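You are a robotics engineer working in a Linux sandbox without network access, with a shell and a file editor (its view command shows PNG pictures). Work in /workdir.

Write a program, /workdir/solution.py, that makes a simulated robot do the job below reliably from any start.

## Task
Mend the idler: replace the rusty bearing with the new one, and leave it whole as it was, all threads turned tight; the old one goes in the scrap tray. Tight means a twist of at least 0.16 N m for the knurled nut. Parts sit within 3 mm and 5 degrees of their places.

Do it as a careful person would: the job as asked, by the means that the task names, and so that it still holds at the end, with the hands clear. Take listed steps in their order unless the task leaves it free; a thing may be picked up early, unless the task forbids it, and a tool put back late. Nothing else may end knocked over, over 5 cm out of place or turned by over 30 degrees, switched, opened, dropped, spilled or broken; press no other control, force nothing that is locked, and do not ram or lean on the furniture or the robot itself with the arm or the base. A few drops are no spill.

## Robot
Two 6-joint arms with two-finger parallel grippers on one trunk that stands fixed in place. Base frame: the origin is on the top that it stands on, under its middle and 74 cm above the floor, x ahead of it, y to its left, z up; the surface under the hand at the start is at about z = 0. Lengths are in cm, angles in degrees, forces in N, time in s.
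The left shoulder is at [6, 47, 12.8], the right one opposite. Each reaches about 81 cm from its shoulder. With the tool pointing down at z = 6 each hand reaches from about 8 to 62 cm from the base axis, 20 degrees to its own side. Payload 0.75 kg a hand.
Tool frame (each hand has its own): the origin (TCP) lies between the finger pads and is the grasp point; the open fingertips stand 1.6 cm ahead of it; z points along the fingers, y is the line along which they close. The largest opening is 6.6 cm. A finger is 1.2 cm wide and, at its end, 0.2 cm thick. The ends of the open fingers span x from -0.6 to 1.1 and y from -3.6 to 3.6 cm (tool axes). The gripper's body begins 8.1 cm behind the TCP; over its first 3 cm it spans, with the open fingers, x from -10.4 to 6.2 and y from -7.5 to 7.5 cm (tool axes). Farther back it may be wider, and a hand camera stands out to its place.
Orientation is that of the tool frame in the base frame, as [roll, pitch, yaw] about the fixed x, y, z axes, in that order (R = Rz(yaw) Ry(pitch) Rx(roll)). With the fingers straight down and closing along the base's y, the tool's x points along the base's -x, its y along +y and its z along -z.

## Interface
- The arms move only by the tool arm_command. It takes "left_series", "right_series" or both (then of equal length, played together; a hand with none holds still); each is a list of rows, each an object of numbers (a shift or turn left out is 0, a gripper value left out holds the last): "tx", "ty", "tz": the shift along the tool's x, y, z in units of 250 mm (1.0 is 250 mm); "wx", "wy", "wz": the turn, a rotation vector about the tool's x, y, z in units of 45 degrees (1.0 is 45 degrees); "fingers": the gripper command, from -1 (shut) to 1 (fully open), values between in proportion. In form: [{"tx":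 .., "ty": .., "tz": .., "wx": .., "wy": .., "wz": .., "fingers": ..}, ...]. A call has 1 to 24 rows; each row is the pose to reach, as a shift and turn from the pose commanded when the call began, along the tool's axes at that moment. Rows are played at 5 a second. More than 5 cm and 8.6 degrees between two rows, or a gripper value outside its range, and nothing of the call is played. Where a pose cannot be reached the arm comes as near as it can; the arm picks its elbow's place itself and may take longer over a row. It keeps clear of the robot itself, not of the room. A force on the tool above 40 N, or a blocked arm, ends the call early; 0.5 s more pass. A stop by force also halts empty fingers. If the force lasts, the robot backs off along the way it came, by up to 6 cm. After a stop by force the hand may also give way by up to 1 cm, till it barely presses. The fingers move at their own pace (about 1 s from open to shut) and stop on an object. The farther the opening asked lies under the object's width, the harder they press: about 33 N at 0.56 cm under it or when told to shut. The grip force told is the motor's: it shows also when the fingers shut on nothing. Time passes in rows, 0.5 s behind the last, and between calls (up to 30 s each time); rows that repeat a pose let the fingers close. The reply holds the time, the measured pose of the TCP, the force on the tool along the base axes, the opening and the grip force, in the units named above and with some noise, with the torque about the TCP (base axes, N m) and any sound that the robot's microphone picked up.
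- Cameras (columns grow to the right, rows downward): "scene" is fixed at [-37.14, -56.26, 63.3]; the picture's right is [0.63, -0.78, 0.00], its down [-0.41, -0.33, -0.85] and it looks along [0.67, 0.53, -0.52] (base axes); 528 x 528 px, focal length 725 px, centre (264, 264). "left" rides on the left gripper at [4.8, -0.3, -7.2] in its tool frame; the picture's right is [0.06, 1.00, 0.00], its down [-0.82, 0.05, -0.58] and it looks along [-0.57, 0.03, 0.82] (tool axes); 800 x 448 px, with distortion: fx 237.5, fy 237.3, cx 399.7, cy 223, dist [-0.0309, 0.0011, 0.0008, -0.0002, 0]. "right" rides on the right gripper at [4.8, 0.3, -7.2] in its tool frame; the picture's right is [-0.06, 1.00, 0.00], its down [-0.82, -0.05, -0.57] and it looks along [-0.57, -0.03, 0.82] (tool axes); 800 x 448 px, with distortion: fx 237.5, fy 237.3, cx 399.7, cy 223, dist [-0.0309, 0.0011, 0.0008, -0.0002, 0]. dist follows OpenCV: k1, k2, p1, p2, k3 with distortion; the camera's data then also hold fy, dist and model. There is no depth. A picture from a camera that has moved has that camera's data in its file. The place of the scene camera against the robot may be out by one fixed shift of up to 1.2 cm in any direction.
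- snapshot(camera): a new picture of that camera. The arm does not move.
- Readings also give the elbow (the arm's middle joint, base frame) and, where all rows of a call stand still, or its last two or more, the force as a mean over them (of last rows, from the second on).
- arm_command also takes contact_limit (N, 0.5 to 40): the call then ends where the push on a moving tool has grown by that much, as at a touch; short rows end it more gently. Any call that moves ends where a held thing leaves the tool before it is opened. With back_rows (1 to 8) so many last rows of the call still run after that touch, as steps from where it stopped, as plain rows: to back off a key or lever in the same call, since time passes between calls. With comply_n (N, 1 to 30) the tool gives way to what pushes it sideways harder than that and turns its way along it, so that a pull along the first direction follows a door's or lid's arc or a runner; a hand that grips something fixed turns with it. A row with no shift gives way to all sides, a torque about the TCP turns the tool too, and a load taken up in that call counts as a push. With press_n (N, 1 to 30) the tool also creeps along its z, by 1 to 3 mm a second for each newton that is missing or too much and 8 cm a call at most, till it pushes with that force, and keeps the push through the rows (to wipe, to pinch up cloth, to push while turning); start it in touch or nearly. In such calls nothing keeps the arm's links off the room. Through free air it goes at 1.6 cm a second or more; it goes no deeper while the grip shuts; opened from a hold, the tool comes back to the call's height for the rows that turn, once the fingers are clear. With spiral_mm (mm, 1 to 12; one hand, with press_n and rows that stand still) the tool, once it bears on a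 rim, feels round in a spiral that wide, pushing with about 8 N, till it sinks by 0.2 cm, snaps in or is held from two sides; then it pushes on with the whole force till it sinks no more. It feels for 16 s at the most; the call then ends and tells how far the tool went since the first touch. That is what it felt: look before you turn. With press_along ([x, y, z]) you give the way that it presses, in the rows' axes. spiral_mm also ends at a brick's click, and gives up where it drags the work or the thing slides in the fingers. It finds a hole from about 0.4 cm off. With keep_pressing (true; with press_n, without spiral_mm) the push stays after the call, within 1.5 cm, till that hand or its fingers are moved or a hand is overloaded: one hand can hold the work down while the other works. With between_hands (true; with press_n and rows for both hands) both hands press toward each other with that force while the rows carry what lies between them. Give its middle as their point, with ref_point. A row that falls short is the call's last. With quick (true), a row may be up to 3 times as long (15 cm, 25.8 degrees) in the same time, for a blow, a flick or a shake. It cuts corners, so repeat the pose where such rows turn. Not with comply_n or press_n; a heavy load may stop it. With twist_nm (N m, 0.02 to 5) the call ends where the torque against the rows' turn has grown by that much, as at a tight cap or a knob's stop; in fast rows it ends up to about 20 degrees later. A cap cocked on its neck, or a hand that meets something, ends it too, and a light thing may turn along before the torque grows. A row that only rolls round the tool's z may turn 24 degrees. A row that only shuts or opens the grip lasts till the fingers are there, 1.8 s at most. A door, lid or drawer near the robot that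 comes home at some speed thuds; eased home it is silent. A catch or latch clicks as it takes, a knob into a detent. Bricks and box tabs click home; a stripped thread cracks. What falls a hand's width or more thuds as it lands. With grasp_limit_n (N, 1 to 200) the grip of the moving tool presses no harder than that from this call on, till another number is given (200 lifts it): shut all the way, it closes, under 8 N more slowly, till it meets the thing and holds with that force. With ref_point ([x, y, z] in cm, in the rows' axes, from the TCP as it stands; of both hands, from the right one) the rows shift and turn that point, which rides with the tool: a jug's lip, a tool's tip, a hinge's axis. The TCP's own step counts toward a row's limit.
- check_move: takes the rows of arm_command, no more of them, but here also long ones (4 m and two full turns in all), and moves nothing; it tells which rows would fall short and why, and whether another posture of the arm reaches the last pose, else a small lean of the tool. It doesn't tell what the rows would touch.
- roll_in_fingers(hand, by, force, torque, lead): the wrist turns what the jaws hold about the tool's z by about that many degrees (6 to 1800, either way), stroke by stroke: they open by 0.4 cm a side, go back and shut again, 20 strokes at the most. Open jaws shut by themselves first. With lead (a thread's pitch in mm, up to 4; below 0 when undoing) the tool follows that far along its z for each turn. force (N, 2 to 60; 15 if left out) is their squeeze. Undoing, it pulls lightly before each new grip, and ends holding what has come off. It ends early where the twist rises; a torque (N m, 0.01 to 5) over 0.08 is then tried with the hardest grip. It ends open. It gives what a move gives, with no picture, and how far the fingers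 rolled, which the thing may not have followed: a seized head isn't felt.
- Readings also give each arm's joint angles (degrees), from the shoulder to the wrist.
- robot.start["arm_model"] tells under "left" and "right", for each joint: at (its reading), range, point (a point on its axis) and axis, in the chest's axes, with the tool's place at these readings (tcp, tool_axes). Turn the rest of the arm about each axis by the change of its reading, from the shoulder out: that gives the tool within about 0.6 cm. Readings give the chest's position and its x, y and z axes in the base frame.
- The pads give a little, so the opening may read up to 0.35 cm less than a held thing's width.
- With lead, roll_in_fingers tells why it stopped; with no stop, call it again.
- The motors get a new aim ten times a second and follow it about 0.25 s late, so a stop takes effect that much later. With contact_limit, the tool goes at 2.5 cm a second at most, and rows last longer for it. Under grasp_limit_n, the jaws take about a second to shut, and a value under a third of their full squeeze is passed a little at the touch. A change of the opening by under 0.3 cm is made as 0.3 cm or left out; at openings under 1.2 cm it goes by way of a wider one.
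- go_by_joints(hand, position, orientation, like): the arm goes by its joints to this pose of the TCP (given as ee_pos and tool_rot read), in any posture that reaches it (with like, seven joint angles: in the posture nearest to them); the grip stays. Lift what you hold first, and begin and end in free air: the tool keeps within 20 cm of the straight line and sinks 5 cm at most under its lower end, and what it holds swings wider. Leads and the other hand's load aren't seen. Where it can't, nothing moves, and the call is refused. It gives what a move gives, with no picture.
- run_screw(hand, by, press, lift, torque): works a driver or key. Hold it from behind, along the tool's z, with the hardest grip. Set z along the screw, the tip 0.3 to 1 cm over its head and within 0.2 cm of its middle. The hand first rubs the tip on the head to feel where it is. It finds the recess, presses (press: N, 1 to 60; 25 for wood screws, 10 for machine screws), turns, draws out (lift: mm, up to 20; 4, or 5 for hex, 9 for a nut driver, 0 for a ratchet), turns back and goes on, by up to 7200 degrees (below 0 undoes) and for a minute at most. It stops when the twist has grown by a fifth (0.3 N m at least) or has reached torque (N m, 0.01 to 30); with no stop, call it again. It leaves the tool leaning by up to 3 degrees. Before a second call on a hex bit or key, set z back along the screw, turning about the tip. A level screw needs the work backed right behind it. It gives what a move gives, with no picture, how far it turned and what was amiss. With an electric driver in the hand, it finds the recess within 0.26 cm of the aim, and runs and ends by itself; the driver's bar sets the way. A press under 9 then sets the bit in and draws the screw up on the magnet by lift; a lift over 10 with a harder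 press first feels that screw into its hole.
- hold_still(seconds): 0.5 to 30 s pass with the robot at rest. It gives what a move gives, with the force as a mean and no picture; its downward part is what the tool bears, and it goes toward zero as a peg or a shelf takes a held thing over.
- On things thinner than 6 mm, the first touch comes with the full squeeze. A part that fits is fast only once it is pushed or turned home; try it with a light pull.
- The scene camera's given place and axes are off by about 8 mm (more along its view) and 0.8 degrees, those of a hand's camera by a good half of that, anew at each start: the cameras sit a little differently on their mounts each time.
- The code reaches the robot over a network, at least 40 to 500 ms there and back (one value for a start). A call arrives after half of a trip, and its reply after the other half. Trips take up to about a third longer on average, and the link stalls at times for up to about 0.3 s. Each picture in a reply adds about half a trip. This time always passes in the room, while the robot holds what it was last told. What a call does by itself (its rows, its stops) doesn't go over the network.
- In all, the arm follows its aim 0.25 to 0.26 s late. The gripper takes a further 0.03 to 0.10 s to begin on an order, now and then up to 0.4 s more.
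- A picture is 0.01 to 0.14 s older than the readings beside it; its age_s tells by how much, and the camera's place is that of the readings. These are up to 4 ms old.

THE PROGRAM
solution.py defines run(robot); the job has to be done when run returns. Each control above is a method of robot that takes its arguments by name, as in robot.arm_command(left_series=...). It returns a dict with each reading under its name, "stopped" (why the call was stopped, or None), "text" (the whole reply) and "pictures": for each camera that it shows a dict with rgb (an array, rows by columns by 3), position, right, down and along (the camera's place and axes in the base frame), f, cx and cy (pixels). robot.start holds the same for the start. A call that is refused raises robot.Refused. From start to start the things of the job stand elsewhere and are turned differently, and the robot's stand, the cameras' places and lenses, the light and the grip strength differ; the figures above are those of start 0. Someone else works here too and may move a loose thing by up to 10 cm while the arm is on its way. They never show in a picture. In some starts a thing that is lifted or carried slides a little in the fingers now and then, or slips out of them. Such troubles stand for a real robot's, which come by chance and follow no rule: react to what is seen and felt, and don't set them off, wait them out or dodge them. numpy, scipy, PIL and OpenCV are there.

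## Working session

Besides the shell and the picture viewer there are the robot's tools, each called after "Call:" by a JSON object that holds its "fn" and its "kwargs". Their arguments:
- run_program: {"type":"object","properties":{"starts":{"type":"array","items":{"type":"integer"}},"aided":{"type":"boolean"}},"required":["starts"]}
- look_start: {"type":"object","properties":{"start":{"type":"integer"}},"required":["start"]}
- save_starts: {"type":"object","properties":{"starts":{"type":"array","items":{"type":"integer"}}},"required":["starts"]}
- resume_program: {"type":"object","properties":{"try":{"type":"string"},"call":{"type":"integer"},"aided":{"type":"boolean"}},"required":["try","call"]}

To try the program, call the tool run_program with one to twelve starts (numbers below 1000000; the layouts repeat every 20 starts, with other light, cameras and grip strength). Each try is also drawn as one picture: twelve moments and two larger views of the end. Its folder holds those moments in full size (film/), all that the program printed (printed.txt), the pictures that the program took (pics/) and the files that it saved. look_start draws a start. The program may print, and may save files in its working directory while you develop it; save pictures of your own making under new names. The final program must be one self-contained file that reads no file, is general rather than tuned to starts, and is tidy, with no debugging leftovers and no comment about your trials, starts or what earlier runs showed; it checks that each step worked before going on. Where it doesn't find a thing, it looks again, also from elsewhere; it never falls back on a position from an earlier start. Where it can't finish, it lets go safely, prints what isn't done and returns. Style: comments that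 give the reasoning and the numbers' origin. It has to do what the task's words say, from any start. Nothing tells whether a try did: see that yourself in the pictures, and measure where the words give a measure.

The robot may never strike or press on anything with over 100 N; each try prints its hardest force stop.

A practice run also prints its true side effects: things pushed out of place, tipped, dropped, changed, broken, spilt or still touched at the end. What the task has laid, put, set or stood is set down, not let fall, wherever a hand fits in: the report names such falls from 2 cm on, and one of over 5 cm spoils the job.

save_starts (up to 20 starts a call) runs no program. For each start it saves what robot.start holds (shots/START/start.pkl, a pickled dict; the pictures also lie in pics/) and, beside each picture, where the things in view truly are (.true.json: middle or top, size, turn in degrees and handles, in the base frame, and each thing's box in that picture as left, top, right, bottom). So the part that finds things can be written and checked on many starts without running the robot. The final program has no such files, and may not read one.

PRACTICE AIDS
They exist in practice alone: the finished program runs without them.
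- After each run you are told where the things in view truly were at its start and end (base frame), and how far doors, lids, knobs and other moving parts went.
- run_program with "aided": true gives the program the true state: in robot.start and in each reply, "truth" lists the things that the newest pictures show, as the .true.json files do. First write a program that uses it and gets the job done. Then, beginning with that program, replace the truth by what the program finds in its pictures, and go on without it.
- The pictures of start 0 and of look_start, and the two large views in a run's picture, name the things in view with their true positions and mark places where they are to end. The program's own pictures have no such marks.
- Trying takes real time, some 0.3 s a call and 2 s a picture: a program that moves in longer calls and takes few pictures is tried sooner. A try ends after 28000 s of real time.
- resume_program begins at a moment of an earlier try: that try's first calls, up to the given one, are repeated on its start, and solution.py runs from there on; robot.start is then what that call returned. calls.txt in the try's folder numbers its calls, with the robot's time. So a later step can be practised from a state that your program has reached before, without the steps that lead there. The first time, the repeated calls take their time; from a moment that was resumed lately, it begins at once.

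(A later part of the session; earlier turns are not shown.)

```bash
cd /workdir && wc -l src/*.py && cat src/d_job.py
```

```text
  140 src/a_geo.py
  353 src/b_vis.py
  312 src/c_arm.py
  901 src/d_job.py
 1706 total


# ----------------------------------------------------------------- the bench

class Bench:
    """What lies where on the table, and how the hands look at it and move over it."""
    CELL, EXTENT = .5, 70  # the map of the table, centred on the robot

    def __init__(self, robot):
        self.arms = [Arm(robot, side) for side in SHOULDER]
        self.mounted = {part: part.seat for part in (OLD, STACK, NUT)}  # on the shaft, with their heights
        self.lying = {}  # loose parts, with their last known poses
        cells = int(2 * self.EXTENT / self.CELL) + 1
        self.wood, self.paper = np.zeros((2, cells, cells), bool)
        self.leaflet, self.walls = np.full((2, cells, cells), 99.)  # distances from them, below 0 behind them
        # The scene camera is a few cm out, which is enough to tell the hands where to look.
        scene = Picture(robot.start['pictures']['scene'])
        self.scene_eye = scene.told[:3, 3]
        idler, self.tray, self.board = (self.spot_slab(scene, scene.told, (25, 0), *slab, 50)[0]
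                                        for slab in ((PLATE, 'green'), (TRAY, 'red'), (BOARD, 'brown')))
        self.main, self.helper = self.by_distance(idler)
        self.main.expect_bracket(idler)

    def by_distance(self, M):
        return sorted(self.arms, key=lambda arm: arm.distance(M[:3, 3]))

    def in_reach(self, arm, M):
        """Within 61 cm of its shoulder a hand gets to the table leaning by 11 degrees at most."""
        return arm.distance(M[:3, 3]) < 61 or arm is self.by_distance(M)[0]

    # Keeping clear

    def cell(self, P):
        index = np.round((np.asarray(P)[..., :2] + self.EXTENT) / self.CELL).astype(int).clip(0, len(self.wood) - 1)
        return index[..., 1], index[..., 0]

    def chart(self, picture, camera):
        """Adds a picture to the map. The leaflet is a large pale patch where no view shows wood."""
        tones, seen, _ = picture.plan(inv(camera), 0, self.EXTENT, self.CELL)
        self.wood |= seen & painted(tones, 'wood')
        self.paper |= seen & painted(tones, 'grey') & (tones[0] > -.3)
        card = cv2.morphologyEx(np.uint8(self.paper & ~self.wood), cv2.MORPH_CLOSE, np.ones((9, 9)))
        card = cv2.morphologyEx(card, cv2.MORPH_OPEN, np.ones((21, 21))) > 0
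        if card.any():
            self.leaflet = (distance_transform_edt(~card) - distance_transform_edt(card)) * self.CELL

    def chart_walls(self):
        """A wall may stand wherever the wood ends, except toward the scene camera. The map is good to 2 cm."""
        wood = cv2.morphologyEx(np.uint8(self.wood), cv2.MORPH_OPEN, np.ones((9, 9)))
        table = max(cv2.findContours(wood, cv2.RETR_EXTERNAL, cv2.CHAIN_APPROX_SIMPLE)[0], key=cv2.contourArea)
        hull = cv2.convexHull(np.int32(np.vstack([table[:, 0], self.cell(self.scene_eye)[::-1]])))
        self.walls = distance_transform_edt(cv2.fillConvexPoly(0 * wood, hull, 1)) * self.CELL - 2

    def cylinders(self):
        """What stands on the plate, as (radius, from, to)."""
        return SHAFT + [(r, z + a, z + b) for part, z in self.mounted.items() for r, a, b in part.solid]

    def obstacles(self, but=None):
        """Rounded boxes as (frame, half length, half width, corner radius, top)."""
        bracket = self.main.bracket()
        boxes = [(np.eye(4), 0, 0, 6, 13)]  # the foot of the robot's post, and those of the arms
        boxes += [(pose(None, at * [1, 1, 0]), 0, 0, 11, 14) for at in SHOULDER.values()]
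        boxes += [(bracket, *PLATE[:2], 0, PLATE[2])] + [(bracket, 0, 0, r, top) for r, _, top in self.cylinders()]
        boxes += [(self.board, *BOARD[:2], 0, BOARD[2]), (self.board, 0, 0, *PEG)]
        boxes += [(self.tray @ pose(rz(90 * k)) @ pose(None, [TRAY[k % 2] - .2, 0, 0]), .2, TRAY[1 - k % 2], 0, TRAY[2])
                  for k in range(4)]
        for part, M in self.lying.items():
            if part is not but:
                boxes += [(pose(None, [*M[:2, 3], 0]), 0, 0, r, M[2, 3] + top) for r, _, top in part.solid]
        return boxes

    def clearance(self, P, boxes):
        """Distance from each point to the nearest obstacle."""
        # The leaflet, 27 cm high, leans back by half its height; a third is counted on.
        least = np.minimum(np.where(P[:, 2] < 29, self.leaflet[self.cell(P)] + P[:, 2] / 3, 99), self.walls[self.cell(P)])
        least = np.minimum(least, np.hypot(P[:, 0] + .27 * (P[:, 2] - 6), P[:, 1]) - 3.5)  # the post leans back too
        for frame, length, width, radius, top in boxes:
            beside = norm(np.maximum(np.abs(carry(inv(frame), P)[:, :2]) - [length, width], 0), axis=1) - radius
            least = np.minimum(least, np.maximum(beside, P[:, 2] - top))
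        return least

    @staticmethod
    def hand(opening):
        """Points on the hand, from the fingertips: fingers, rail, the housings at both sides, and wrist."""
        half = [(x, opening / 2 + out, z) for z, out, wide in ((0, .2, .5), (-1.5, 1, .9), (-3, 1.7, 1.4), (-6, 3.4, 2.2))
                for x in (-wide, wide)]
        half += [(x, y, -9.6) for x in (-3, 0, 3) for y in (2.5, 5, 7.5)]
        half += [(x, y, z) for x, z in ((-10.8, -9.6), (-8.5, -9.6), (-6, -9.6), (4, -7.5), (6, -7.5)) for y in (.8, 2.4)]
        half += [(x, y, z) for x, y in ((-5, 0), (-3.5, 3.5), (0, 5), (3.5, 3.5), (5, 0)) for z in (-15, -22)]
        return np.vstack([half, np.multiply(half, [1, -1, 1])])

    def room(self, arm, poses):
        """The least clearance of the hand and what it holds over these poses."""
        P = self.hand(arm.opening)
        if arm.part:
            P = np.vstack([P] + [carry(arm.held, circle(k * arm.part.solid[0][0], 0, 10)[0]) for k in (.3, 1)])
        return self.clearance(np.vstack([carry(M, P) for M in poses]), self.obstacles()).min()

    def go(self, arm, goal):
        """Up, across and down, no higher than it takes to clear everything. Where no height
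        helps, as beside a wall, the hand turns on a detour by its resting place."""
        start, step, detour = arm.tool(), 1.5 if arm.part else 3, []
        lowest = max(start[2, 3], goal[2, 3])
        for z in np.arange(lowest, max(lowest, 27) + .5):
            up, over = (arm.leaned_in(at_height(M, z)) for M in (start, goal))
            if self.room(arm, arm.line(up, over, 1.5)) > 1:
                break
        if self.room(arm, arm.line(up, over, 1.5)) < min(1, self.room(arm, [up, over]) - .5):
            detour = [arm.home]
        stops = [start] + [up] * int(z > start[2, 3] + .5) + detour + [over] * int(z > goal[2, 3] + .5) + [goal]
        arm.play([M for A, B in zip(stops, stops[1:]) for M in arm.line(A, B, step)])
        if norm(gap(arm.tool(), goal)[:3]) > .8 and not arm.stopped:
            arm.move(goal)
        if norm(gap(arm.tool(), goal)[:3]) > 2:
            raise Trouble(f'the {arm.side} arm did not get to {np.round(goal[:3, 3])}')

    def rest(self, arm):
        if norm(gap(arm.tool(), arm.home)[:3]) > 2:
            self.go(arm, arm.home)

    def free_place(self, radius, arms, spared=None):
        """A patch of bare wood of this radius, near the idler, that these arms reach upright."""
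        bare = cv2.morphologyEx(np.uint8(self.wood), cv2.MORPH_CLOSE, np.ones((7, 7)))  # knots are wood too
        P = np.array([[x, y, 0.] for x in range(50) for y in range(-45, 45)])
        boxes = [(*box[:4], 99) for box in self.obstacles()] + ([] if spared is None else [(spared, 0, 0, 4, 99)])
        room = np.minimum(distance_transform_edt(bare)[self.cell(P)] * self.CELL, self.clearance(P, boxes))
        from_shaft = norm(P - self.main.bracket()[:3, 3], axis=1)
        cost = 10 * np.maximum(radius - room, 0) + np.maximum(radius + 3 - room, 0) + np.abs(from_shaft - 17) / 4
        cost += 2 * np.maximum(13 - self.walls[self.cell(P)], 0)  # the hand sticks out by 11 cm
        for arm in arms:
            reach, limit = arm.distance(P), 54 if arm is self.main else 59
            cost += 5 * np.maximum(reach - limit, 0) + np.maximum(reach - 46, 0) / 3 + np.maximum(28 - reach, 0)
            cost += 50 * arm.behind_post(P)
        return pose(None, P[cost.argmin()])

    def parking_place(self, part, arm):
        """Room for a part and the fingers, sparing the place where the hands pass things over."""
        return self.free_place(part.solid[0][0] + 3, [arm], self.free_place(5, self.arms))

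    # Looking

    def view(self, arm, place, back, height, swing=0):
        """Takes a picture from `back` beside a place and `height` above the table,
        or from as near to that as the arm reaches and the hand has room."""
        for retreat, rise, turn in product((0, 6, 12), range(0, 30, 3), (0, 30, -30, 60, -60)):
            yaw = arm.heading(place) + swing + turn
            for out in back + retreat + np.array(sorted(range(-25, 40), key=abs)):
                # The picture begins 8 degrees behind the tool's axis, and the fingers 25 ahead of it.
                slant = azimuth([height + rise, out])
                axes = pointing_down(yaw, slant - np.clip(slant, 10, 18))
                goal = pose(axes, [*place[:2], height + rise] + rz(yaw) @ [out, 0, 0] - axes @ arm.lens()[:3, 3])
                if arm.reaches(goal, 3):
                    break
            if arm.reaches(goal, 3) and self.room(arm, [goal]) > 1.5 and not arm.behind_post(goal[:3, 3]):
                self.go(arm, goal)
                return arm.snap()
        raise Trouble(f'the {arm.side} hand has no view of {np.round(place)}')

    def sight(self, arm, moved=.03, picture=None):
        """Corrects the arm's pose against the bracket, and tells whether that was seen."""
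        cylinders = self.cylinders()
        if arm.part is STACK:
            z = arm.held_height()
            cylinders += [(r, z + a, z + b) for r, a, b in STACK.solid]
        return arm.sight(picture or arm.snap(), cylinders, moved)

    def sight_widely(self, arm, picture, moved=0.):
        """The same, where the bracket may be some cm from where it is expected."""
        M = inv(arm.camera()) @ arm.bracket()
        slab, _ = find_slab(picture, M, PLATE, 'green', 14, range(-16, 17, 2))
        return arm.sight(picture, self.cylinders(), moved, M @ slab)

    @staticmethod
    def spot_slab(picture, camera, near, size, colour, half):
        """Pose and score of the plate, the board or the tray within `half` of a place."""
        around, cell = pose(None, [*near[:2], 0]), .5 if half > 30 else .3
        M, _ = find_slab(picture, inv(camera) @ around, size, colour, half, range(0, 180, 12), cell)
        fine, score = find_slab(picture, inv(camera) @ around @ M, size, colour, 13, range(-8, 9, 2))
        return around @ M @ fine, score

    def seek_slab(self, arm, first, size, colour, name):
        """Looks for a slab at `first`, then all over this arm's side of the table.
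        One that is seen in full scores over 0.5, other things under 0.3."""
        side = np.sign(SHOULDER[arm.side][1])
        for place in [first[:2, 3]] + [np.array([x, side * y]) for y in (30, 10) for x in (28, 12, 40)]:
            for _ in range(2):
                if arm.distance(place) > (85 if size is PLATE else 66):
                    break
                picture = self.view(arm, place, 9, 32)
                M, score = self.spot_slab(picture, arm.camera(), place, size, colour, 30)
                if score > .35 and norm(M[:2, 3] - place) < 7:
                    return picture, M
                if score < .2:
                    break
                place = M[:2, 3]
        raise Trouble(f'the {name} was not found')

    def find_bracket(self, arm):
        picture, M = self.seek_slab(arm, self.main.bracket(), PLATE, 'green', 'idler')
        arm.expect_bracket(M)
        return picture

    def locate_camera(self, arm):
        """Finds the camera's place on the gripper from the fingers, seen against bare wood."""
        for x, share in (20, .5), (14, .4), (28, .6), (24, .3):
            picture = self.view(arm, np.array([x, share * SHOULDER[arm.side][1]]), 6, 30)
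            mount = fit_fingers(picture, arm.mount, arm.opening)
            if mount is not None:
                arm.mount = mount
                return
        raise Trouble(f'the {arm.side} camera does not show the fingers')

    def calibrate(self, arm):
        """Three views of the bracket from different sides fix the arm's errors."""
        arm.release(6.6)
        self.locate_camera(arm)
        good = self.sight_widely(arm, self.find_bracket(arm))
        for swing in 40, -40, 0, 20, -20:
            picture = self.view(arm, arm.bracket()[:3, 3], 9, 26, swing)
            if self.sight_widely(arm, picture):
                self.chart(picture, arm.camera())
                good += 1
                if good == 3:
                    return
        raise Trouble(f'the {arm.side} hand could not be calibrated')

    def survey(self):
        """Calibrates both arms, finds the tray and the spare, and maps the table."""
        at_tray, at_board = self.by_distance(self.tray)
        self.rest(self.main)
        for arm in self.helper, self.main:
            self.calibrate(arm)
            if arm is self.helper:
                self.main.expect_bracket(arm.bracket())
            if arm is at_tray:
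                picture, self.tray = self.seek_slab(arm, self.tray, TRAY, 'red', 'scrap tray')
            else:
                picture, self.board = self.seek_slab(arm, self.board, BOARD, 'brown', 'spares board')
            self.chart(picture, arm.camera())
            self.chart(self.view(arm, np.array([16, SHOULDER[arm.side][1] / 3]), 6, 34), arm.camera())
            self.rest(arm)
        self.chart_walls()
        self.search(at_board, NEW, self.board[:3, 3])
        self.rest(at_board)
        self.main, self.helper = sorted(self.arms, key=lambda arm: arm.distance(arm.bracket()[:3, 3]))
        # Over the shaft the hand has to stay upright, however far that folds the arm.
        upright = self.main.on_shaft(18) @ pose(pointing_down(0))
        self.main.lean_back = max(self.main.lean_back, 2 - self.main.joints_for(upright)[1])

    def spot(self, picture, camera, part, near):
        """The pose of a part that lies near a place, or None."""
        top, fits = part.solid[0][2], []
        others = [M[:3, 3] for other, M in self.lying.items() if part not in (other, STACK)]
        for place in find_blobs(picture, camera, part, near):
            if self.leaflet[self.cell(place)] < -2 or any(norm(place - other) < 2 for other in others):
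                continue
            for guess in postures(part, place + [0, 0, top]):
                M, share = fit_part(picture, part, inv(camera) @ guess, (1, 1, .5, 15, 15, .01), .6)
                if -1.4 < upper_face(part, camera @ M)[2] - top < 2.2 and lean(camera @ M) < 50:
                    fits.append((share - lean(camera @ M) / 500, camera @ M))
< truncated lines 267-572 >
..."""
        arm, z, tilt = self.main, self.mounted[part] + part.grip, self.stack_tilt() * (part is STACK)
        over = max(self.OVER_NUT, self.mounted[part] + part.solid[-1][2] + 1.4)
        if arm.part:
            self.set_aside(arm.part)
        arm.release(part.width + 1.4)
        self.approach(lambda: self.round_shaft(over, aside, self.shaft_yaw(part), tilt))
        yaw = self.shaft_yaw(part)
        arm.settle(self.round_shaft(over, aside, yaw, tilt), .15, .4)
        if z < over - 4:
            arm.move(self.round_shaft(z + 2.5, aside, yaw, tilt))
            self.sight(arm)
        arm.move(self.round_shaft(z, aside, yaw, tilt), .4)
        self.sight(arm)
        arm.settle(self.round_shaft(z, aside, yaw, tilt), .08, .1)
        self.shut_on(part, self.FULL_GRIP)

    def shut_on(self, part, newtons):
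        if not self.main.grip(part, self.main.on_shaft(self.mounted[part]), newtons):
            self.main.lost = part
            raise Trouble(f'the jaws missed the {part.name}')

    def slide(self, part, z, slack=.45):
        """Moves the held part along the shaft until it is at height z, halts within `slack` of that, or sticks.

        The bearings drag with up to 25 N, more than the loose bracket weighs (18 N).
        Twisting them to and fro turns most of that drag sideways, and the pull is kept
        to 8 N so that the table still holds the bracket against the twist."""
        arm = self.main
        yaw, now = azimuth(arm.tool()[:2, 0]), arm.held_height()
        sense, weight = np.sign(z - now), self.STACK_WEIGHT * (part is STACK)
        angles = np.zeros(6) if part is STACK else np.r_[np.tile([1, 3, 1, -1, -3, -1], 3), 0, 0] * 11.5
        shares = np.minimum(np.arange(1, len(angles) + 1) / (len(angles) - 1), 1)
        force, limit, pace, stalls = 3 * (part is not STACK), 20 if sense < 0 and part is NEW else 8, .6, 0
        self.mounted[part] = now
        while sense * (z - now) > .12 and stalls < 3:
            path = [arm.joints_for(self.held_at(h, yaw)) for h in now + sense * min(pace, abs(z - now)) * shares]
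            change = path[-1] - path[0]
            arm.way = np.clip(3 * change / np.abs(change).max(), -1, 1)  # a joint that hardly turns is led by less
            arm.load = weight + sense * force
            arm.send([q + arm.lag(q, arm.way) + [0, 0, 0, 0, 0, a] for q, a in zip(path, angles)], quick=True)
            picture = arm.snap()
            if not self.sight(arm, .05, picture) and part is not STACK:
                self.sight_widely(arm, picture, .5)
            before, now = now, arm.held_height()
            progress, self.mounted[part] = sense * (now - before), now
            if progress < .12 and abs(z - now) < slack and force > 2:
                break
            stalls += progress < .12 and force == limit
            force = min(force + 2 * (progress < .4), limit)
            pace = np.clip(progress + (.7 if part is STACK else .2), .5, 1.6)
        arm.load = weight
        return now

    def draw_off(self, part):
        """Draws the uppermost part off the shaft, unless it is off already."""
        if part in self.mounted:
            self.grip_on_shaft(part, .12)
            if self.slide(part, STUD_TOP + (1.2 if part is STACK else .7)) < STUD_TOP + .2:
                raise Trouble(f'the {part.name} sticks on the shaft')
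            del self.mounted[part]

    def hover(self, z, yaw, within):
        """Holds the part at height z on the shaft's axis, as the camera sees the two."""
        arm = self.main
        arm.move(self.held_at(z, yaw), .3, free=False)
        for _ in range(4):
            picture = arm.snap()
            self.sight(arm, .03, picture)
            self.measure_held(arm, picture)
            if norm(gap(arm.tool(), self.held_at(z, yaw))[:2]) < 1.2 * within:
                return
            arm.settle(self.held_at(z, yaw), within, .15)

    def bring_over(self, part, aside, roll=0):
        """Fetches a part and holds it above the stud. Gives the hand's yaw."""
        tilt = self.stack_tilt() * (part is STACK)
        self.take_upright(part, aside, tilt)
        picture = self.approach(lambda: self.held_at(STUD_TOP + 1.2, self.shaft_yaw(part) - roll))
        if not self.measure_held(self.main, picture) or abs(lean(self.main.held) - tilt) > 5:
            raise Trouble(f'the {part.name} has shifted in the jaws')
        return self.shaft_yaw(part) - roll

    def thread_on(self, part):
        """Threads a part over the stud and onto the shaft below that."""
        yaw = self.bring_over(part, .28)
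        for _ in range(4):
            self.hover(STUD_TOP + .35, yaw, .08)  # the bore clears the stud by 0.2
            self.hover(SHAFT_STEP + .35, yaw, .05)
            self.main.lower(self.held_at(SHAFT_STEP - .6, yaw))
            if self.slide(part, SHAFT_STEP - 1.5) < SHAFT_STEP - .8:
                return
            self.slide(part, STUD_TOP + .3)
            del self.mounted[part]
        self.set_aside(part)
        raise Trouble(f'the {part.name} does not go onto the shaft')

    def push_home(self, part):
        self.mounted[part] = max(self.slide(part, part.seat - .8, 1.), part.seat)
        self.main.let_go(part.width + 1.2)

    def seat(self, part):
        """Puts a part on the shaft, and checks by feel and by sight that it is down."""
        arm = self.main
        if part in self.mounted:
            self.grip_on_shaft(part, .28)
        else:
            self.thread_on(part)
        self.push_home(part)
        if part is NEW:  # it creeps up in the jaws, so the fingertips may have met the bracket first
            arm.settle(self.round_shaft(self.mounted[NEW] + .6, .28), .08, .1)
            self.shut_on(NEW, self.FULL_GRIP)
            self.push_home(NEW)
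        arm.rise(max(3, self.OVER_NUT - arm.tool()[2, 3]))
        seen = self.height_on_shaft(part, .1)
        self.mounted[part] = max(self.mounted[part], seen or 0)
        if seen is None or self.mounted[part] > part.seat + .45:  # the camera errs by up to 0.3
            raise Trouble(f'the {part.name} is not down on its seat')
        self.mounted[part] = part.seat

    # The nut

    def regrip_nut(self, roll, aside, newtons):
        """Winds the open jaws back to `roll`, reads the nut's height and takes it anew."""
        arm, z = self.main, self.mounted[NUT]
        arm.release(4)
        arm.settle(self.round_shaft(z + NUT.grip, TIP[0]), .15, .25)
        # The bracket may have slid along the only edge in view; a look from the side shows that.
        for angle, moved in (roll, .05), (roll - 90 * np.sign(roll), .4), (roll, .1):
            arm.roll(angle - arm.q[5])
            seen = self.height_on_shaft(NUT, moved)
            if seen is not None and angle == roll:
                z = self.mounted[NUT] = seen
                break
        arm.settle(self.round_shaft(z + NUT.grip, aside), .1, .15)
        self.shut_on(NUT, newtons)

    def spin_nut(self, sense, **options):
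        """One stroke, with the nut on the wrist's axis and under a light grip. Tells if it ran freely."""
        arm = self.main
        self.regrip_nut(-sense * ROLL_LIMIT, TIP[0] - .05, 18)
        if sense > 0:
            arm.press(3)  # or the thread would draw the bracket up against the joints' friction
        near_seat = sense > 0 and self.mounted[NUT] < NUT.seat + .2
        turned = arm.roll(sense * self.STROKE, 14 if near_seat else 20, **options)
        self.mounted[NUT] -= self.PITCH * turned / 360
        return abs(turned) > self.STROKE - 30 and abs(arm.twist) < .16

    def nut_is_free(self):
        """Pulls with 6 N: a nut that is off its thread keeps coming up with the hand."""
        arm = self.main
        arm.jaws(0, grasp_limit_n=self.FULL_GRIP)
        start = min(arm.held_height(), STUD_TOP)
        for _ in range(6):
            arm.press(-6)
            if arm.held_height() > start + .5:
                return True
        arm.press(.5)
        return False

    def unscrew(self):
        """Breaks the nut loose under the full grip, then spins it till it lifts off."""
        arm = self.main
        self.grip_on_shaft(NUT, 0)
        arm.roll(-50, 3)
        if abs(arm.twist) > .2:
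            raise Trouble('the nut does not break loose')
        for _ in range(14):
            self.spin_nut(-1)
            if self.mounted[NUT] > STUD_TOP - .2 and self.nut_is_free():
                del self.mounted[NUT]
                return arm.rise(.8, .4)
        raise Trouble('the nut does not come off')

    def start_nut(self):
        """Sets the nut on the stud and gives it one stroke. It is not let go until a pull shows that it holds."""
        arm = self.main
        yaw = self.bring_over(NUT, TIP[0] - .05, 6 - ROLL_LIMIT)
        for _ in range(5):
            self.hover(STUD_TOP + .4, yaw, .06)
            arm.press(4, arm.held_height() - STUD_TOP + .1)
            if arm.roll(self.STROKE, 15, twist_nm=.12) < self.STROKE - 40:  # cocked on the thread
                arm.roll(-self.STROKE, 15)
            if not self.nut_is_free():
                self.mounted[NUT] = STUD_TOP - .15
                return
            arm.rise(.3)
            arm.roll(-self.STROKE)
        raise Trouble('the thread does not take')

    def tighten(self):
        """Turns under the full grip, in steps, and tells whether the twist got high enough.
        It is measured twice, by the motor and by the wrist's wind-up, and the lower value
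        counts. At about 0.3 N m the pads slide on the knurl, which spares the thread."""
        arm, wind_up, highest = self.main, 0., 0.
        self.regrip_nut(-20, 0, self.FULL_GRIP)
        for _ in range(12):
            wind_up += 3 - arm.roll(3, 2)
            highest = max(highest, min(arm.twist - self.WRIST_FRICTION, wind_up * arm.SPRING[5]))
            if highest > self.TIGHT + .09:  # two standard deviations of either measure
                break
        return highest > self.TIGHT + .03

    # The steps

    def take_nut_off(self):
        if NUT in self.mounted:
            self.unscrew()
        self.set_aside(NUT)

    def take_pulley_off(self):
        self.draw_off(STACK)
        self.set_aside(STACK)

    def scrap_old_bearing(self):
        self.draw_off(OLD)
        arm = self.main if self.in_reach(self.main, self.tray) else self.helper

        def margins():
            return TRAY[:2] - np.abs((inv(self.tray) @ self.lying[OLD])[:2, 3])

        # One that has slipped into a corner of the tray leaves no room for the fingers, and stays.
        if OLD not in self.lying or not all(1 < margin < 3 for margin in margins()):
            self.take(arm, OLD)
            self.lay(arm, raised(self.tray, TRAY_FLOOR))
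        _, self.tray = self.seek_slab(arm, self.tray, TRAY, 'red', 'scrap tray')
        if min(margins()) < 1:
            raise Trouble('the rusty bearing is not in the tray')
        self.rest(self.helper)

    def put_pulley_back(self):
        arm = self.main
        self.seat(STACK)
        offset = self.washer_offset(arm.snap(), arm.camera(), arm.on_shaft(STACK.seat))
        if offset is None or offset[2] > .45:
            self.take_pulley_off()
            raise Trouble('the washer is not in its place')

    def screw_nut_on(self):
        arm = self.main
        if NUT in self.mounted:
            self.grip_on_shaft(NUT, 0)
        else:
            self.start_nut()
        for _ in range(14):
            if not self.spin_nut(1, twist_nm=.1) and self.mounted[NUT] < NUT.seat + .15 and self.tighten():
                break
        else:
            raise Trouble('the nut does not come tight')
        arm.let_go(4.5)
        arm.rise(2.5)
        z = self.height_on_shaft(NUT, .1)
        if z is None or abs(z - NUT.seat) > .2:
            raise Trouble('the nut does not bear on the washer')

    def withdraw(self):
        for arm in self.arms:
            self.rest(arm)

    def steps(self):
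        return [('look round', self.survey),
                ('take the nut off', self.take_nut_off),
                ('take the pulley off', self.take_pulley_off),
                ('scrap the rusty bearing', self.scrap_old_bearing),
                ('fit the new bearing', lambda: self.seat(NEW)),
                ('put the pulley back', self.put_pulley_back),
                ('screw the nut tight', self.screw_nut_on),
                ('withdraw the hands', self.withdraw)]

    # Mishaps

    def back_off(self, arm):
        """Takes a hand up into free air, without any part that is still on the shaft."""
        arm.resync()
        here = arm.tool()[:3, 3]
        if arm.part is None or arm.part in self.mounted:
            arm.lost = arm.lost or arm.part
            arm.let_go(4.7)
        if arm.lost:
            self.lying.setdefault(arm.lost, pose(None, here * [1, 1, 0]))
        if here[2] < 22:
            at_shaft = norm((here - self.main.bracket()[:3, 3])[:2]) < 3
            arm.rise(max(3, at_shaft * (self.OVER_NUT - here[2])))

    def recover(self):
        """Frees the hands and finds out where a part has got to: on the shaft, or else on the table."""
        for arm in self.arms:
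            self.back_off(arm)
            part, z = arm.lost, None
            if part and arm is self.main:
                picture = self.view(arm, arm.bracket()[:3, 3], 6, 23)
                if not self.sight(arm, .2, picture):
                    self.sight_widely(arm, picture, 1.)
                z = self.height_on_shaft(part, .2)
            if z is not None:
                self.mounted[part] = z
                del self.lying[part]
            elif part:
                self.mounted.pop(part, None)
                self.search(arm, part, self.lying[part][:3, 3])
            arm.lost = None

    def persist(self, step):
        """Runs a step, and after a mishap again, five times in all."""
        for tries_left in range(4, -1, -1):
            try:
                if tries_left < 4:
                    self.recover()
                return step()
            except Trouble:
                if not tries_left:
                    raise

    def give_up(self, arm):
        """Sets down whatever the hand holds and takes it away."""
        for _ in range(3):
            with suppress(Trouble):
                self.back_off(arm)
                if arm.part:
                    self.lay(arm, self.parking_place(arm.part, arm))
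                return self.rest(arm)
        print(f'The {arm.side} hand is not clear.')


def run(robot):
    job = Job(robot)
    steps = job.steps()
    for k, (_, step) in enumerate(steps):
        try:
            job.persist(step)
        except Trouble as trouble:
            print(f'Stopped because {trouble}. Not done: {", ".join(name for name, _ in steps[k:])}.')
            for arm in job.arms:
                job.give_up(arm)
            return
    print('The idler has its new bearing, the nut is tight and the rusty bearing is in the scrap tray.')
```

```bash
cd /workdir && sed -n 265,575p src/d_job.py
```

```text
        edges would fit it too, so only the open table is searched."""
        fits = []
        for picture, camera, near in views:
            for place in find_blobs(picture, camera, part, near):
                if self.clearance(place[None], self.obstacles(part)) > 1:
                    for guess in on_edge(part, place):
                        M, share = fit_part(picture, rims_of(part), inv(camera) @ guess, (.1, 1, 1, 15, 1, .01), .8)
                        fits.append((share, camera @ M))
        return best(fits, .45)

    def search(self, arm, part, near):
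        """Looks for a part at a place from three sides, then in two rings around that."""
        views, looks = [], [(near, 24, 0), (near, 20, 50), (near, 20, -50)]
        looks += [(near + rz(yaw) @ [reach, 0, 0], 24, 0) for reach in (12, 24) for yaw in range(0, 360, 60)]
        for place, height, swing in looks:
            on_table = self.leaflet[self.cell(place)] > -3 and self.walls[self.cell(place)] > 2
            if on_table and 18 < arm.distance(place) < 72 and norm(place[:2]) > 6:
                picture = self.view(arm, place, 6, height, swing)
                views.append((picture, arm.camera(), place))
                M = self.spot(picture, arm.camera(), part, place)
                if M is not None:
                    break
        else:
            M = self.spot_on_edge(views, part)
        if M is None:
            raise Trouble(f'the {part.name} was not found')
        self.lying[part] = M
        return M

    @staticmethod
    def refit(picture, camera, part, M, search):
        """Fits a part whose axis is known. Gives its pose and the share of its edges found."""
        M, share = fit_part(picture, part, inv(camera) @ M, (1, 1, .4, .3, .3, .01), search)
        return camera @ M, share

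    def examine(self, arm, part, M):
        """A ring seen face-on doesn't show its slant, so it is viewed from two sides,
        and the axis that suits both pictures is taken. Gives None if it has gone."""
        face = upper_face(part, M)
        views = [(self.view(arm, face, 7, 13, swing), arm.camera()) for swing in (-45, 45)]
        flat = [guess for guess in postures(part, face) if lean(guess) < 1]  # preferred when in doubt
        fitted = [camera @ fit_part(picture, part, inv(camera) @ guess, (1, 1, .5, 15, 15, .01), .8)[0]
                  for picture, camera in views for guess in postures(part, face)]
        scores = []
        for k, option in enumerate(flat + fitted):
            fits = [self.refit(*view, part, option, .8) for view in views]
            scores.append((np.mean([share for _, share in fits]) + .06 * (k < len(flat)), k, fits[-1][0]))
        share, _, M = max(scores)
        return M if share > .55 else None

    def washer_offset(self, picture, camera, M):
        """How far the washer is from its place on the pulley at M. None if the brass bush shows instead."""
        M = raised(self.refit(picture, camera, BARE_PULLEY, M, .5)[0], WASHER.seat - STACK.seat)
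        washer, _ = self.refit(picture, camera, WASHER, M, 1.5)
        pixels = picture.project(carry(inv(camera) @ washer, circle(1.2, .4, 20)[0]))
        _, _, yellow = picture.tones(picture.sample(pixels[None]))
        return (washer - M)[:3, 3] if np.percentile(yellow, 70) < 0 else None  # steel has -0.4, brass 0.4

    @staticmethod
    def measure_held(arm, picture=None):
        """Where the part sits in the hand: it can slide along x and z, and swing about y."""
        picture, part = picture or arm.snap(), WHEN_HELD.get(arm.part, arm.part)
        if arm.part is not STACK:
            picture.blind[:] = 0  # its top is in front of the fingers
        M, share = fit_part(picture, part, inv(arm.lens()) @ arm.first_held, (.5, .05, .4, .7, 1.5, .01), .5)
        if share > .35:
            arm.held = arm.lens() @ M
        return share > .35

    def height_on_shaft(self, part, moved):
        """The height of a part's underside on the shaft, or None if it isn't seen there."""
        arm, picture = self.main, self.main.snap()
        self.sight(arm, moved, picture)
        picture.blind[:] = 0
        fits = [fit_part(picture, part, inv(arm.camera()) @ arm.on_shaft(z), (.04, .04, .3, .5, .5, .01))
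                for z in np.arange(part.seat, STUD_TOP + .2, .3)]
        M, share = max(fits, key=lambda fit: fit[1])
        return (arm.camera() @ M)[2, 3] if share > .4 else None


# ------------------------------------------------------------------- the job

class Job(Bench):
    """Each step works from whatever state it finds, so after a mishap it is simply run again."""
    FULL_GRIP = 200  # lifts the limit on the grip, which leaves about 33 N
    STACK_WEIGHT = 3.6  # N
    OVER_NUT = 13  # fingertips at this height pass over the whole idler
    ANY_YAW, SIDEWAYS = np.arange(-150, 151, 15), np.r_[-120:-59:15, 60:121:15]  # from the arm's heading
    STROKE, PITCH = 2 * ROLL_LIMIT, .125  # of the wrist, and of the stud's M8 thread
    TIGHT, WRIST_FRICTION = .16, .04  # N m

    # Picking up and setting down

    @staticmethod
    def grip_pose(part, M, yaw, tilt, aside):
        """The tool's pose to grip a part at M, its axis `aside` from the fingertips' middle.
        A ring that isn't upright is taken by the middle of its rim."""
        axes, (_, low, high) = pointing_down(yaw, tilt), part.solid[0]
        if M[2, 2] > .99 or part is STACK:
            return pose(axes, carry(M, [0, 0, part.grip]) + rz(yaw) @ [aside, 0, 0])
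        middle = carry(M, [0, 0, (low + high) / 2])
        return pose(axes, middle + axes[:, 2] * (.5 if lean(M) > 60 else .1))

    @staticmethod
    def holding_at(arm, place, yaw):
        """The tool's pose that holds the part with its underside at `place`, as upright as the reach allows."""
        M = arm.leaned_in(pose(rz(yaw), place) @ inv(arm.held)) @ arm.held
        return pose(M[:3, :3], place) @ inv(arm.held)

    def best_yaw(self, arm, part, yaws, tool_at, opening):
        """The yaw at which tool_at(yaw) has most room, and then the least roll. Where the
        hand has to lean to reach, the line that the jaws close along should stay level."""
        boxes, P = self.obstacles(part), self.hand(opening)

        def worth(yaw):
            try:
                M = arm.leaned_in(tool_at(yaw), 2)
            except Trouble:
                return -np.inf
            room, (bend, roll) = self.clearance(carry(M, P), boxes), np.abs(arm.joints_for(M)[4:])
            return (np.minimum(room, 2.5).mean() * 8 + min(room.min(), 1.5) - roll / 150 - 9 * (roll > 150 or bend < 15)
                    - norm(gap(M, tool_at(yaw))[3:]) / 5 - 20 * abs(M[2, 1]))

        return max(yaws, key=worth)

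    def grasp(self, arm, part, yaws, tilt=0., aside=0., play=1.6):
        """Grips a loose part at the best of these yaws, lifts it, and tells whether that worked.
        It may get moved, so it is looked at again at each stage of the way down."""
        M, opening = self.lying[part], part.width + play
        yaw = self.best_yaw(arm, part, yaws, lambda yaw: self.grip_pose(part, M, yaw, tilt, aside), opening)
        goal = arm.leaned_in(self.grip_pose(part, M, yaw, tilt, aside), 2)
        offset = goal[:3, 3] - M[:3, 3]
        arm.release(opening)
        self.go(arm, raised(goal, 5))
        for height in (5, 2.4, 0, 0):
            if height < 5:
                stage = raised(goal, height)
                arm.move(stage, .6)
                arm.settle(stage, *((.15, .3) if height else (.07, .12)))
            M, share = self.refit(arm.snap(), arm.camera(), part, M, .8 if height else .3)
            goal = pose(goal[:3, :3], M[:3, 3] + offset)
            if share < .35 or (height == 0 and norm(gap(arm.tool(), goal)[:3]) < .17):
                break
        if share >= .35 and arm.grip(part, M, self.FULL_GRIP):
            arm.load = self.STACK_WEIGHT * (part is STACK)
            del self.lying[part]
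            arm.rise(2, .5)
            self.measure_held(arm)
            return True
        arm.release(opening)
        arm.rise(4)
        return False

    def pick(self, arm, part, aside=0., tilt=0.):
        """One attempt to pick up a loose part, or to put right what a fall has done to it."""
        arm.release(5)
        M, play = self.search(arm, part, self.lying[part][:3, 3]), 1.6
        if not self.in_reach(arm, M):
            return
        yaws = arm.heading(M[:3, 3]) + (np.zeros(1) if tilt else self.ANY_YAW)
        if part is STACK and lean(M) > 4:
            return self.level_pulley(arm, M)
        if part is STACK:
            offset = self.washer_offset(self.view(arm, M[:3, 3], 4, 20), arm.camera(), M)
            if offset is None:
                return self.restack(arm, M)
            if norm(offset[:2]) > .2:  # jaws closing this way bring it near enough for the stud to centre it
                yaws, play = azimuth(offset) + np.array([-90, 90]), play + 2 * norm(offset[:2])
        elif lean(M) > 60:
            return self.turn_upright(arm, part)
        else:
            M = self.examine(arm, part, M)
            if M is None:
                return
            self.lying[part] = M
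            if M[2, 2] < 0:
                return self.turn_upright(arm, part)
            if lean(M) > 8:  # it leans on something: close along the line it rocks on
                yaws = azimuth(M[:2, 2]) + np.array([0, 180])
        self.grasp(arm, part, yaws, tilt, aside, play)

    def level_pulley(self, arm, pulley):
        """Stands a pulley that leans on something on the bare table."""
        if self.grasp(arm, STACK, azimuth(pulley[:2, 2]) + np.array([0, 180])):
            self.lay(arm, self.parking_place(STACK, arm))

    def restack(self, arm, pulley):
        """Lays a washer that has jumped off back on the pulley."""
        self.lying.setdefault(WASHER, pulley)
        self.take(arm, WASHER)
        self.lay(arm, raised(pulley, WASHER.seat - STACK.seat))
        del self.lying[WASHER]

    def turn_upright(self, arm, part):
        """Rights a part that stands on its edge. A nut on its head is first carried into the open
        and stood on its edge. To turn a part it is gripped with the hand leaning one way and set
        down with it leaning the other, as far as the table lets it."""
        stages = [(0, 0), (-35, 47), (35, -35)] if lean(self.lying[part]) < 60 else [(20, -35)]
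        for taking, leaving in stages:
            M = self.lying[part]
            yaws = [azimuth(M[:2, 2])] if lean(M) > 60 else arm.heading(M[:3, 3]) + self.ANY_YAW
            if not self.grasp(arm, part, yaws, taking):
                return
            self.lay(arm, self.free_place(12, [arm]), leaving)

    def take(self, arm, part, aside=0., tilt=0.):
        """Gets a loose part into this hand, by way of the other if it lies out of reach."""
        other, = set(self.arms) - {arm}
        for _ in range(8):
            if arm.part is part:
                return
            if arm.part or other.part:
                self.lay(arm if arm.part else other, self.free_place(5, self.arms))
            elif self.in_reach(arm, self.lying[part]):
                self.rest(other)
                self.pick(arm, part, aside, tilt)
            else:
                self.rest(arm)
                self.pick(other, part)
        raise Trouble(f'the {part.name} could not be picked up')

    def take_upright(self, part, aside, tilt=0.):
        """A part that sits askew in the jaws is laid flat and taken again."""
        for _ in range(4):
            self.take(self.main, part, aside, tilt)
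            if self.measure_held(self.main) and abs(lean(self.main.held) - tilt) < 4:
                return
            self.set_aside(part)
        raise Trouble(f'the {part.name} does not sit straight in the jaws')

    def lay(self, arm, M, tilt=0.):
        """Sets the held part down at M, lowering it until something bears it, and sees that it stays.
        One that is askew in the jaws is left to tip, from a hand that leans by `tilt`."""
        part, place = arm.part, M[:3, 3]
        rims = np.vstack([circle(radius, z, 12)[0] for radius, *ends in part.solid for z in ends])

        def attitude(yaw):
            if arm.held[2, 2] > -.99 and part is not STACK:
                return pose(pointing_down(yaw, tilt), place)
            return self.holding_at(arm, place, yaw)

        def touching():
            goal = arm.leaned_in(attitude(yaw), 2)
            return raised(goal, place[2] - min(goal[2, 3], carry(goal @ arm.held, rims)[:, 2].min()))

        yaws = arm.heading(place) + (self.SIDEWAYS if tilt else self.ANY_YAW)
        yaw = self.best_yaw(arm, part, yaws, attitude, part.width + 1)
        self.go(arm, raised(touching(), 2.5))
        self.measure_held(arm)
        arm.move(raised(touching(), .8), .5)
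        if not arm.lower(raised(touching(), -1.5)):
            raise Trouble(f'nothing bears the {part.name}')
        M = arm.tool() @ arm.held
        self.lying[part] = pose(rz(azimuth(M[:2, 2])) @ ry(90 - 90 * round(M[2, 2])), M[:3, 3])  # on a face or its edge
        arm.let_go(part.width + 1)
        arm.rise(3.5, .7)
        M, share = self.refit(arm.snap(), arm.camera(), part, self.lying[part], .8)
        self.lying[part] = M if share > .35 else self.search(arm, part, place)

    def set_aside(self, part):
        self.take(self.main, part)
        self.lay(self.main, self.parking_place(part, self.main))

    # Work at the shaft

    def stack_tilt(self):
        """How far the hand has to lean to lift the pulley clear of a stud that is far away."""
        arm = self.main
        place = arm.on_shaft(STUD_TOP + STACK.grip + 1.5)[:3, 3]
        return round(lean(arm.leaned_in(pose(pointing_down(arm.heading(place)), place), 1.2)))

    def shaft_yaw(self, part):
        """The pulley hides all of the plate but its ends, so with it the camera goes over one."""
        bracket = self.main.bracket()
        heading = self.main.heading(bracket[:3, 3])
        if part is STACK and not self.stack_tilt():
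            return heading + wrap(2 * (azimuth(bracket[:2, 0]) - heading)) / 2
        return heading

    def round_shaft(self, z, aside, yaw=None, tilt=0.):
        """The tool's pose with the fingertips at height z round the shaft."""
        yaw = azimuth(self.main.tool()[:2, 0]) if yaw is None else yaw
        return pose(pointing_down(yaw, tilt), self.main.on_shaft(z)[:3, 3] + rz(yaw) @ [aside, 0, 0])

    def held_at(self, z, yaw):
        """The tool's pose with the held part on the shaft's axis, its underside at height z."""
        return self.holding_at(self.main, self.main.on_shaft(z)[:3, 3], yaw)

    def approach(self, goal):
        """Goes to goal(), a pose over the shaft, and makes sure that the bracket is still under it."""
        arm = self.main
        for _ in range(4):
            self.go(arm, goal())
            picture = arm.snap()
            if not self.sight(arm, .1, picture):
                self.sight_widely(arm, self.find_bracket(arm))
            elif norm(gap(arm.tool(), goal())[:3]) < 1:
                return picture
        raise Trouble('the bracket is not seen from over the shaft')

    def grip_on_shaft(self, part, aside):
        """Brings the open jaws down the shaft to a part and shuts them on it."""
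        arm, z, tilt = self.main, self.mounted[part] + part.grip, self.stack_tilt() * (part is STACK)
        over = max(self.OVER_NUT, self.mounted[part] + part.solid[-1][2] + 1.4)
        if arm.part:
            self.set_aside(arm.part)
        arm.release(part.width + 1.4)
        self.approach(lambda: self.round_shaft(over, aside, self.shaft_yaw(part), tilt))
        yaw = self.shaft_yaw(part)
        arm.settle(self.round_shaft(over, aside, yaw, tilt), .15, .4)
        if z < over - 4:
```

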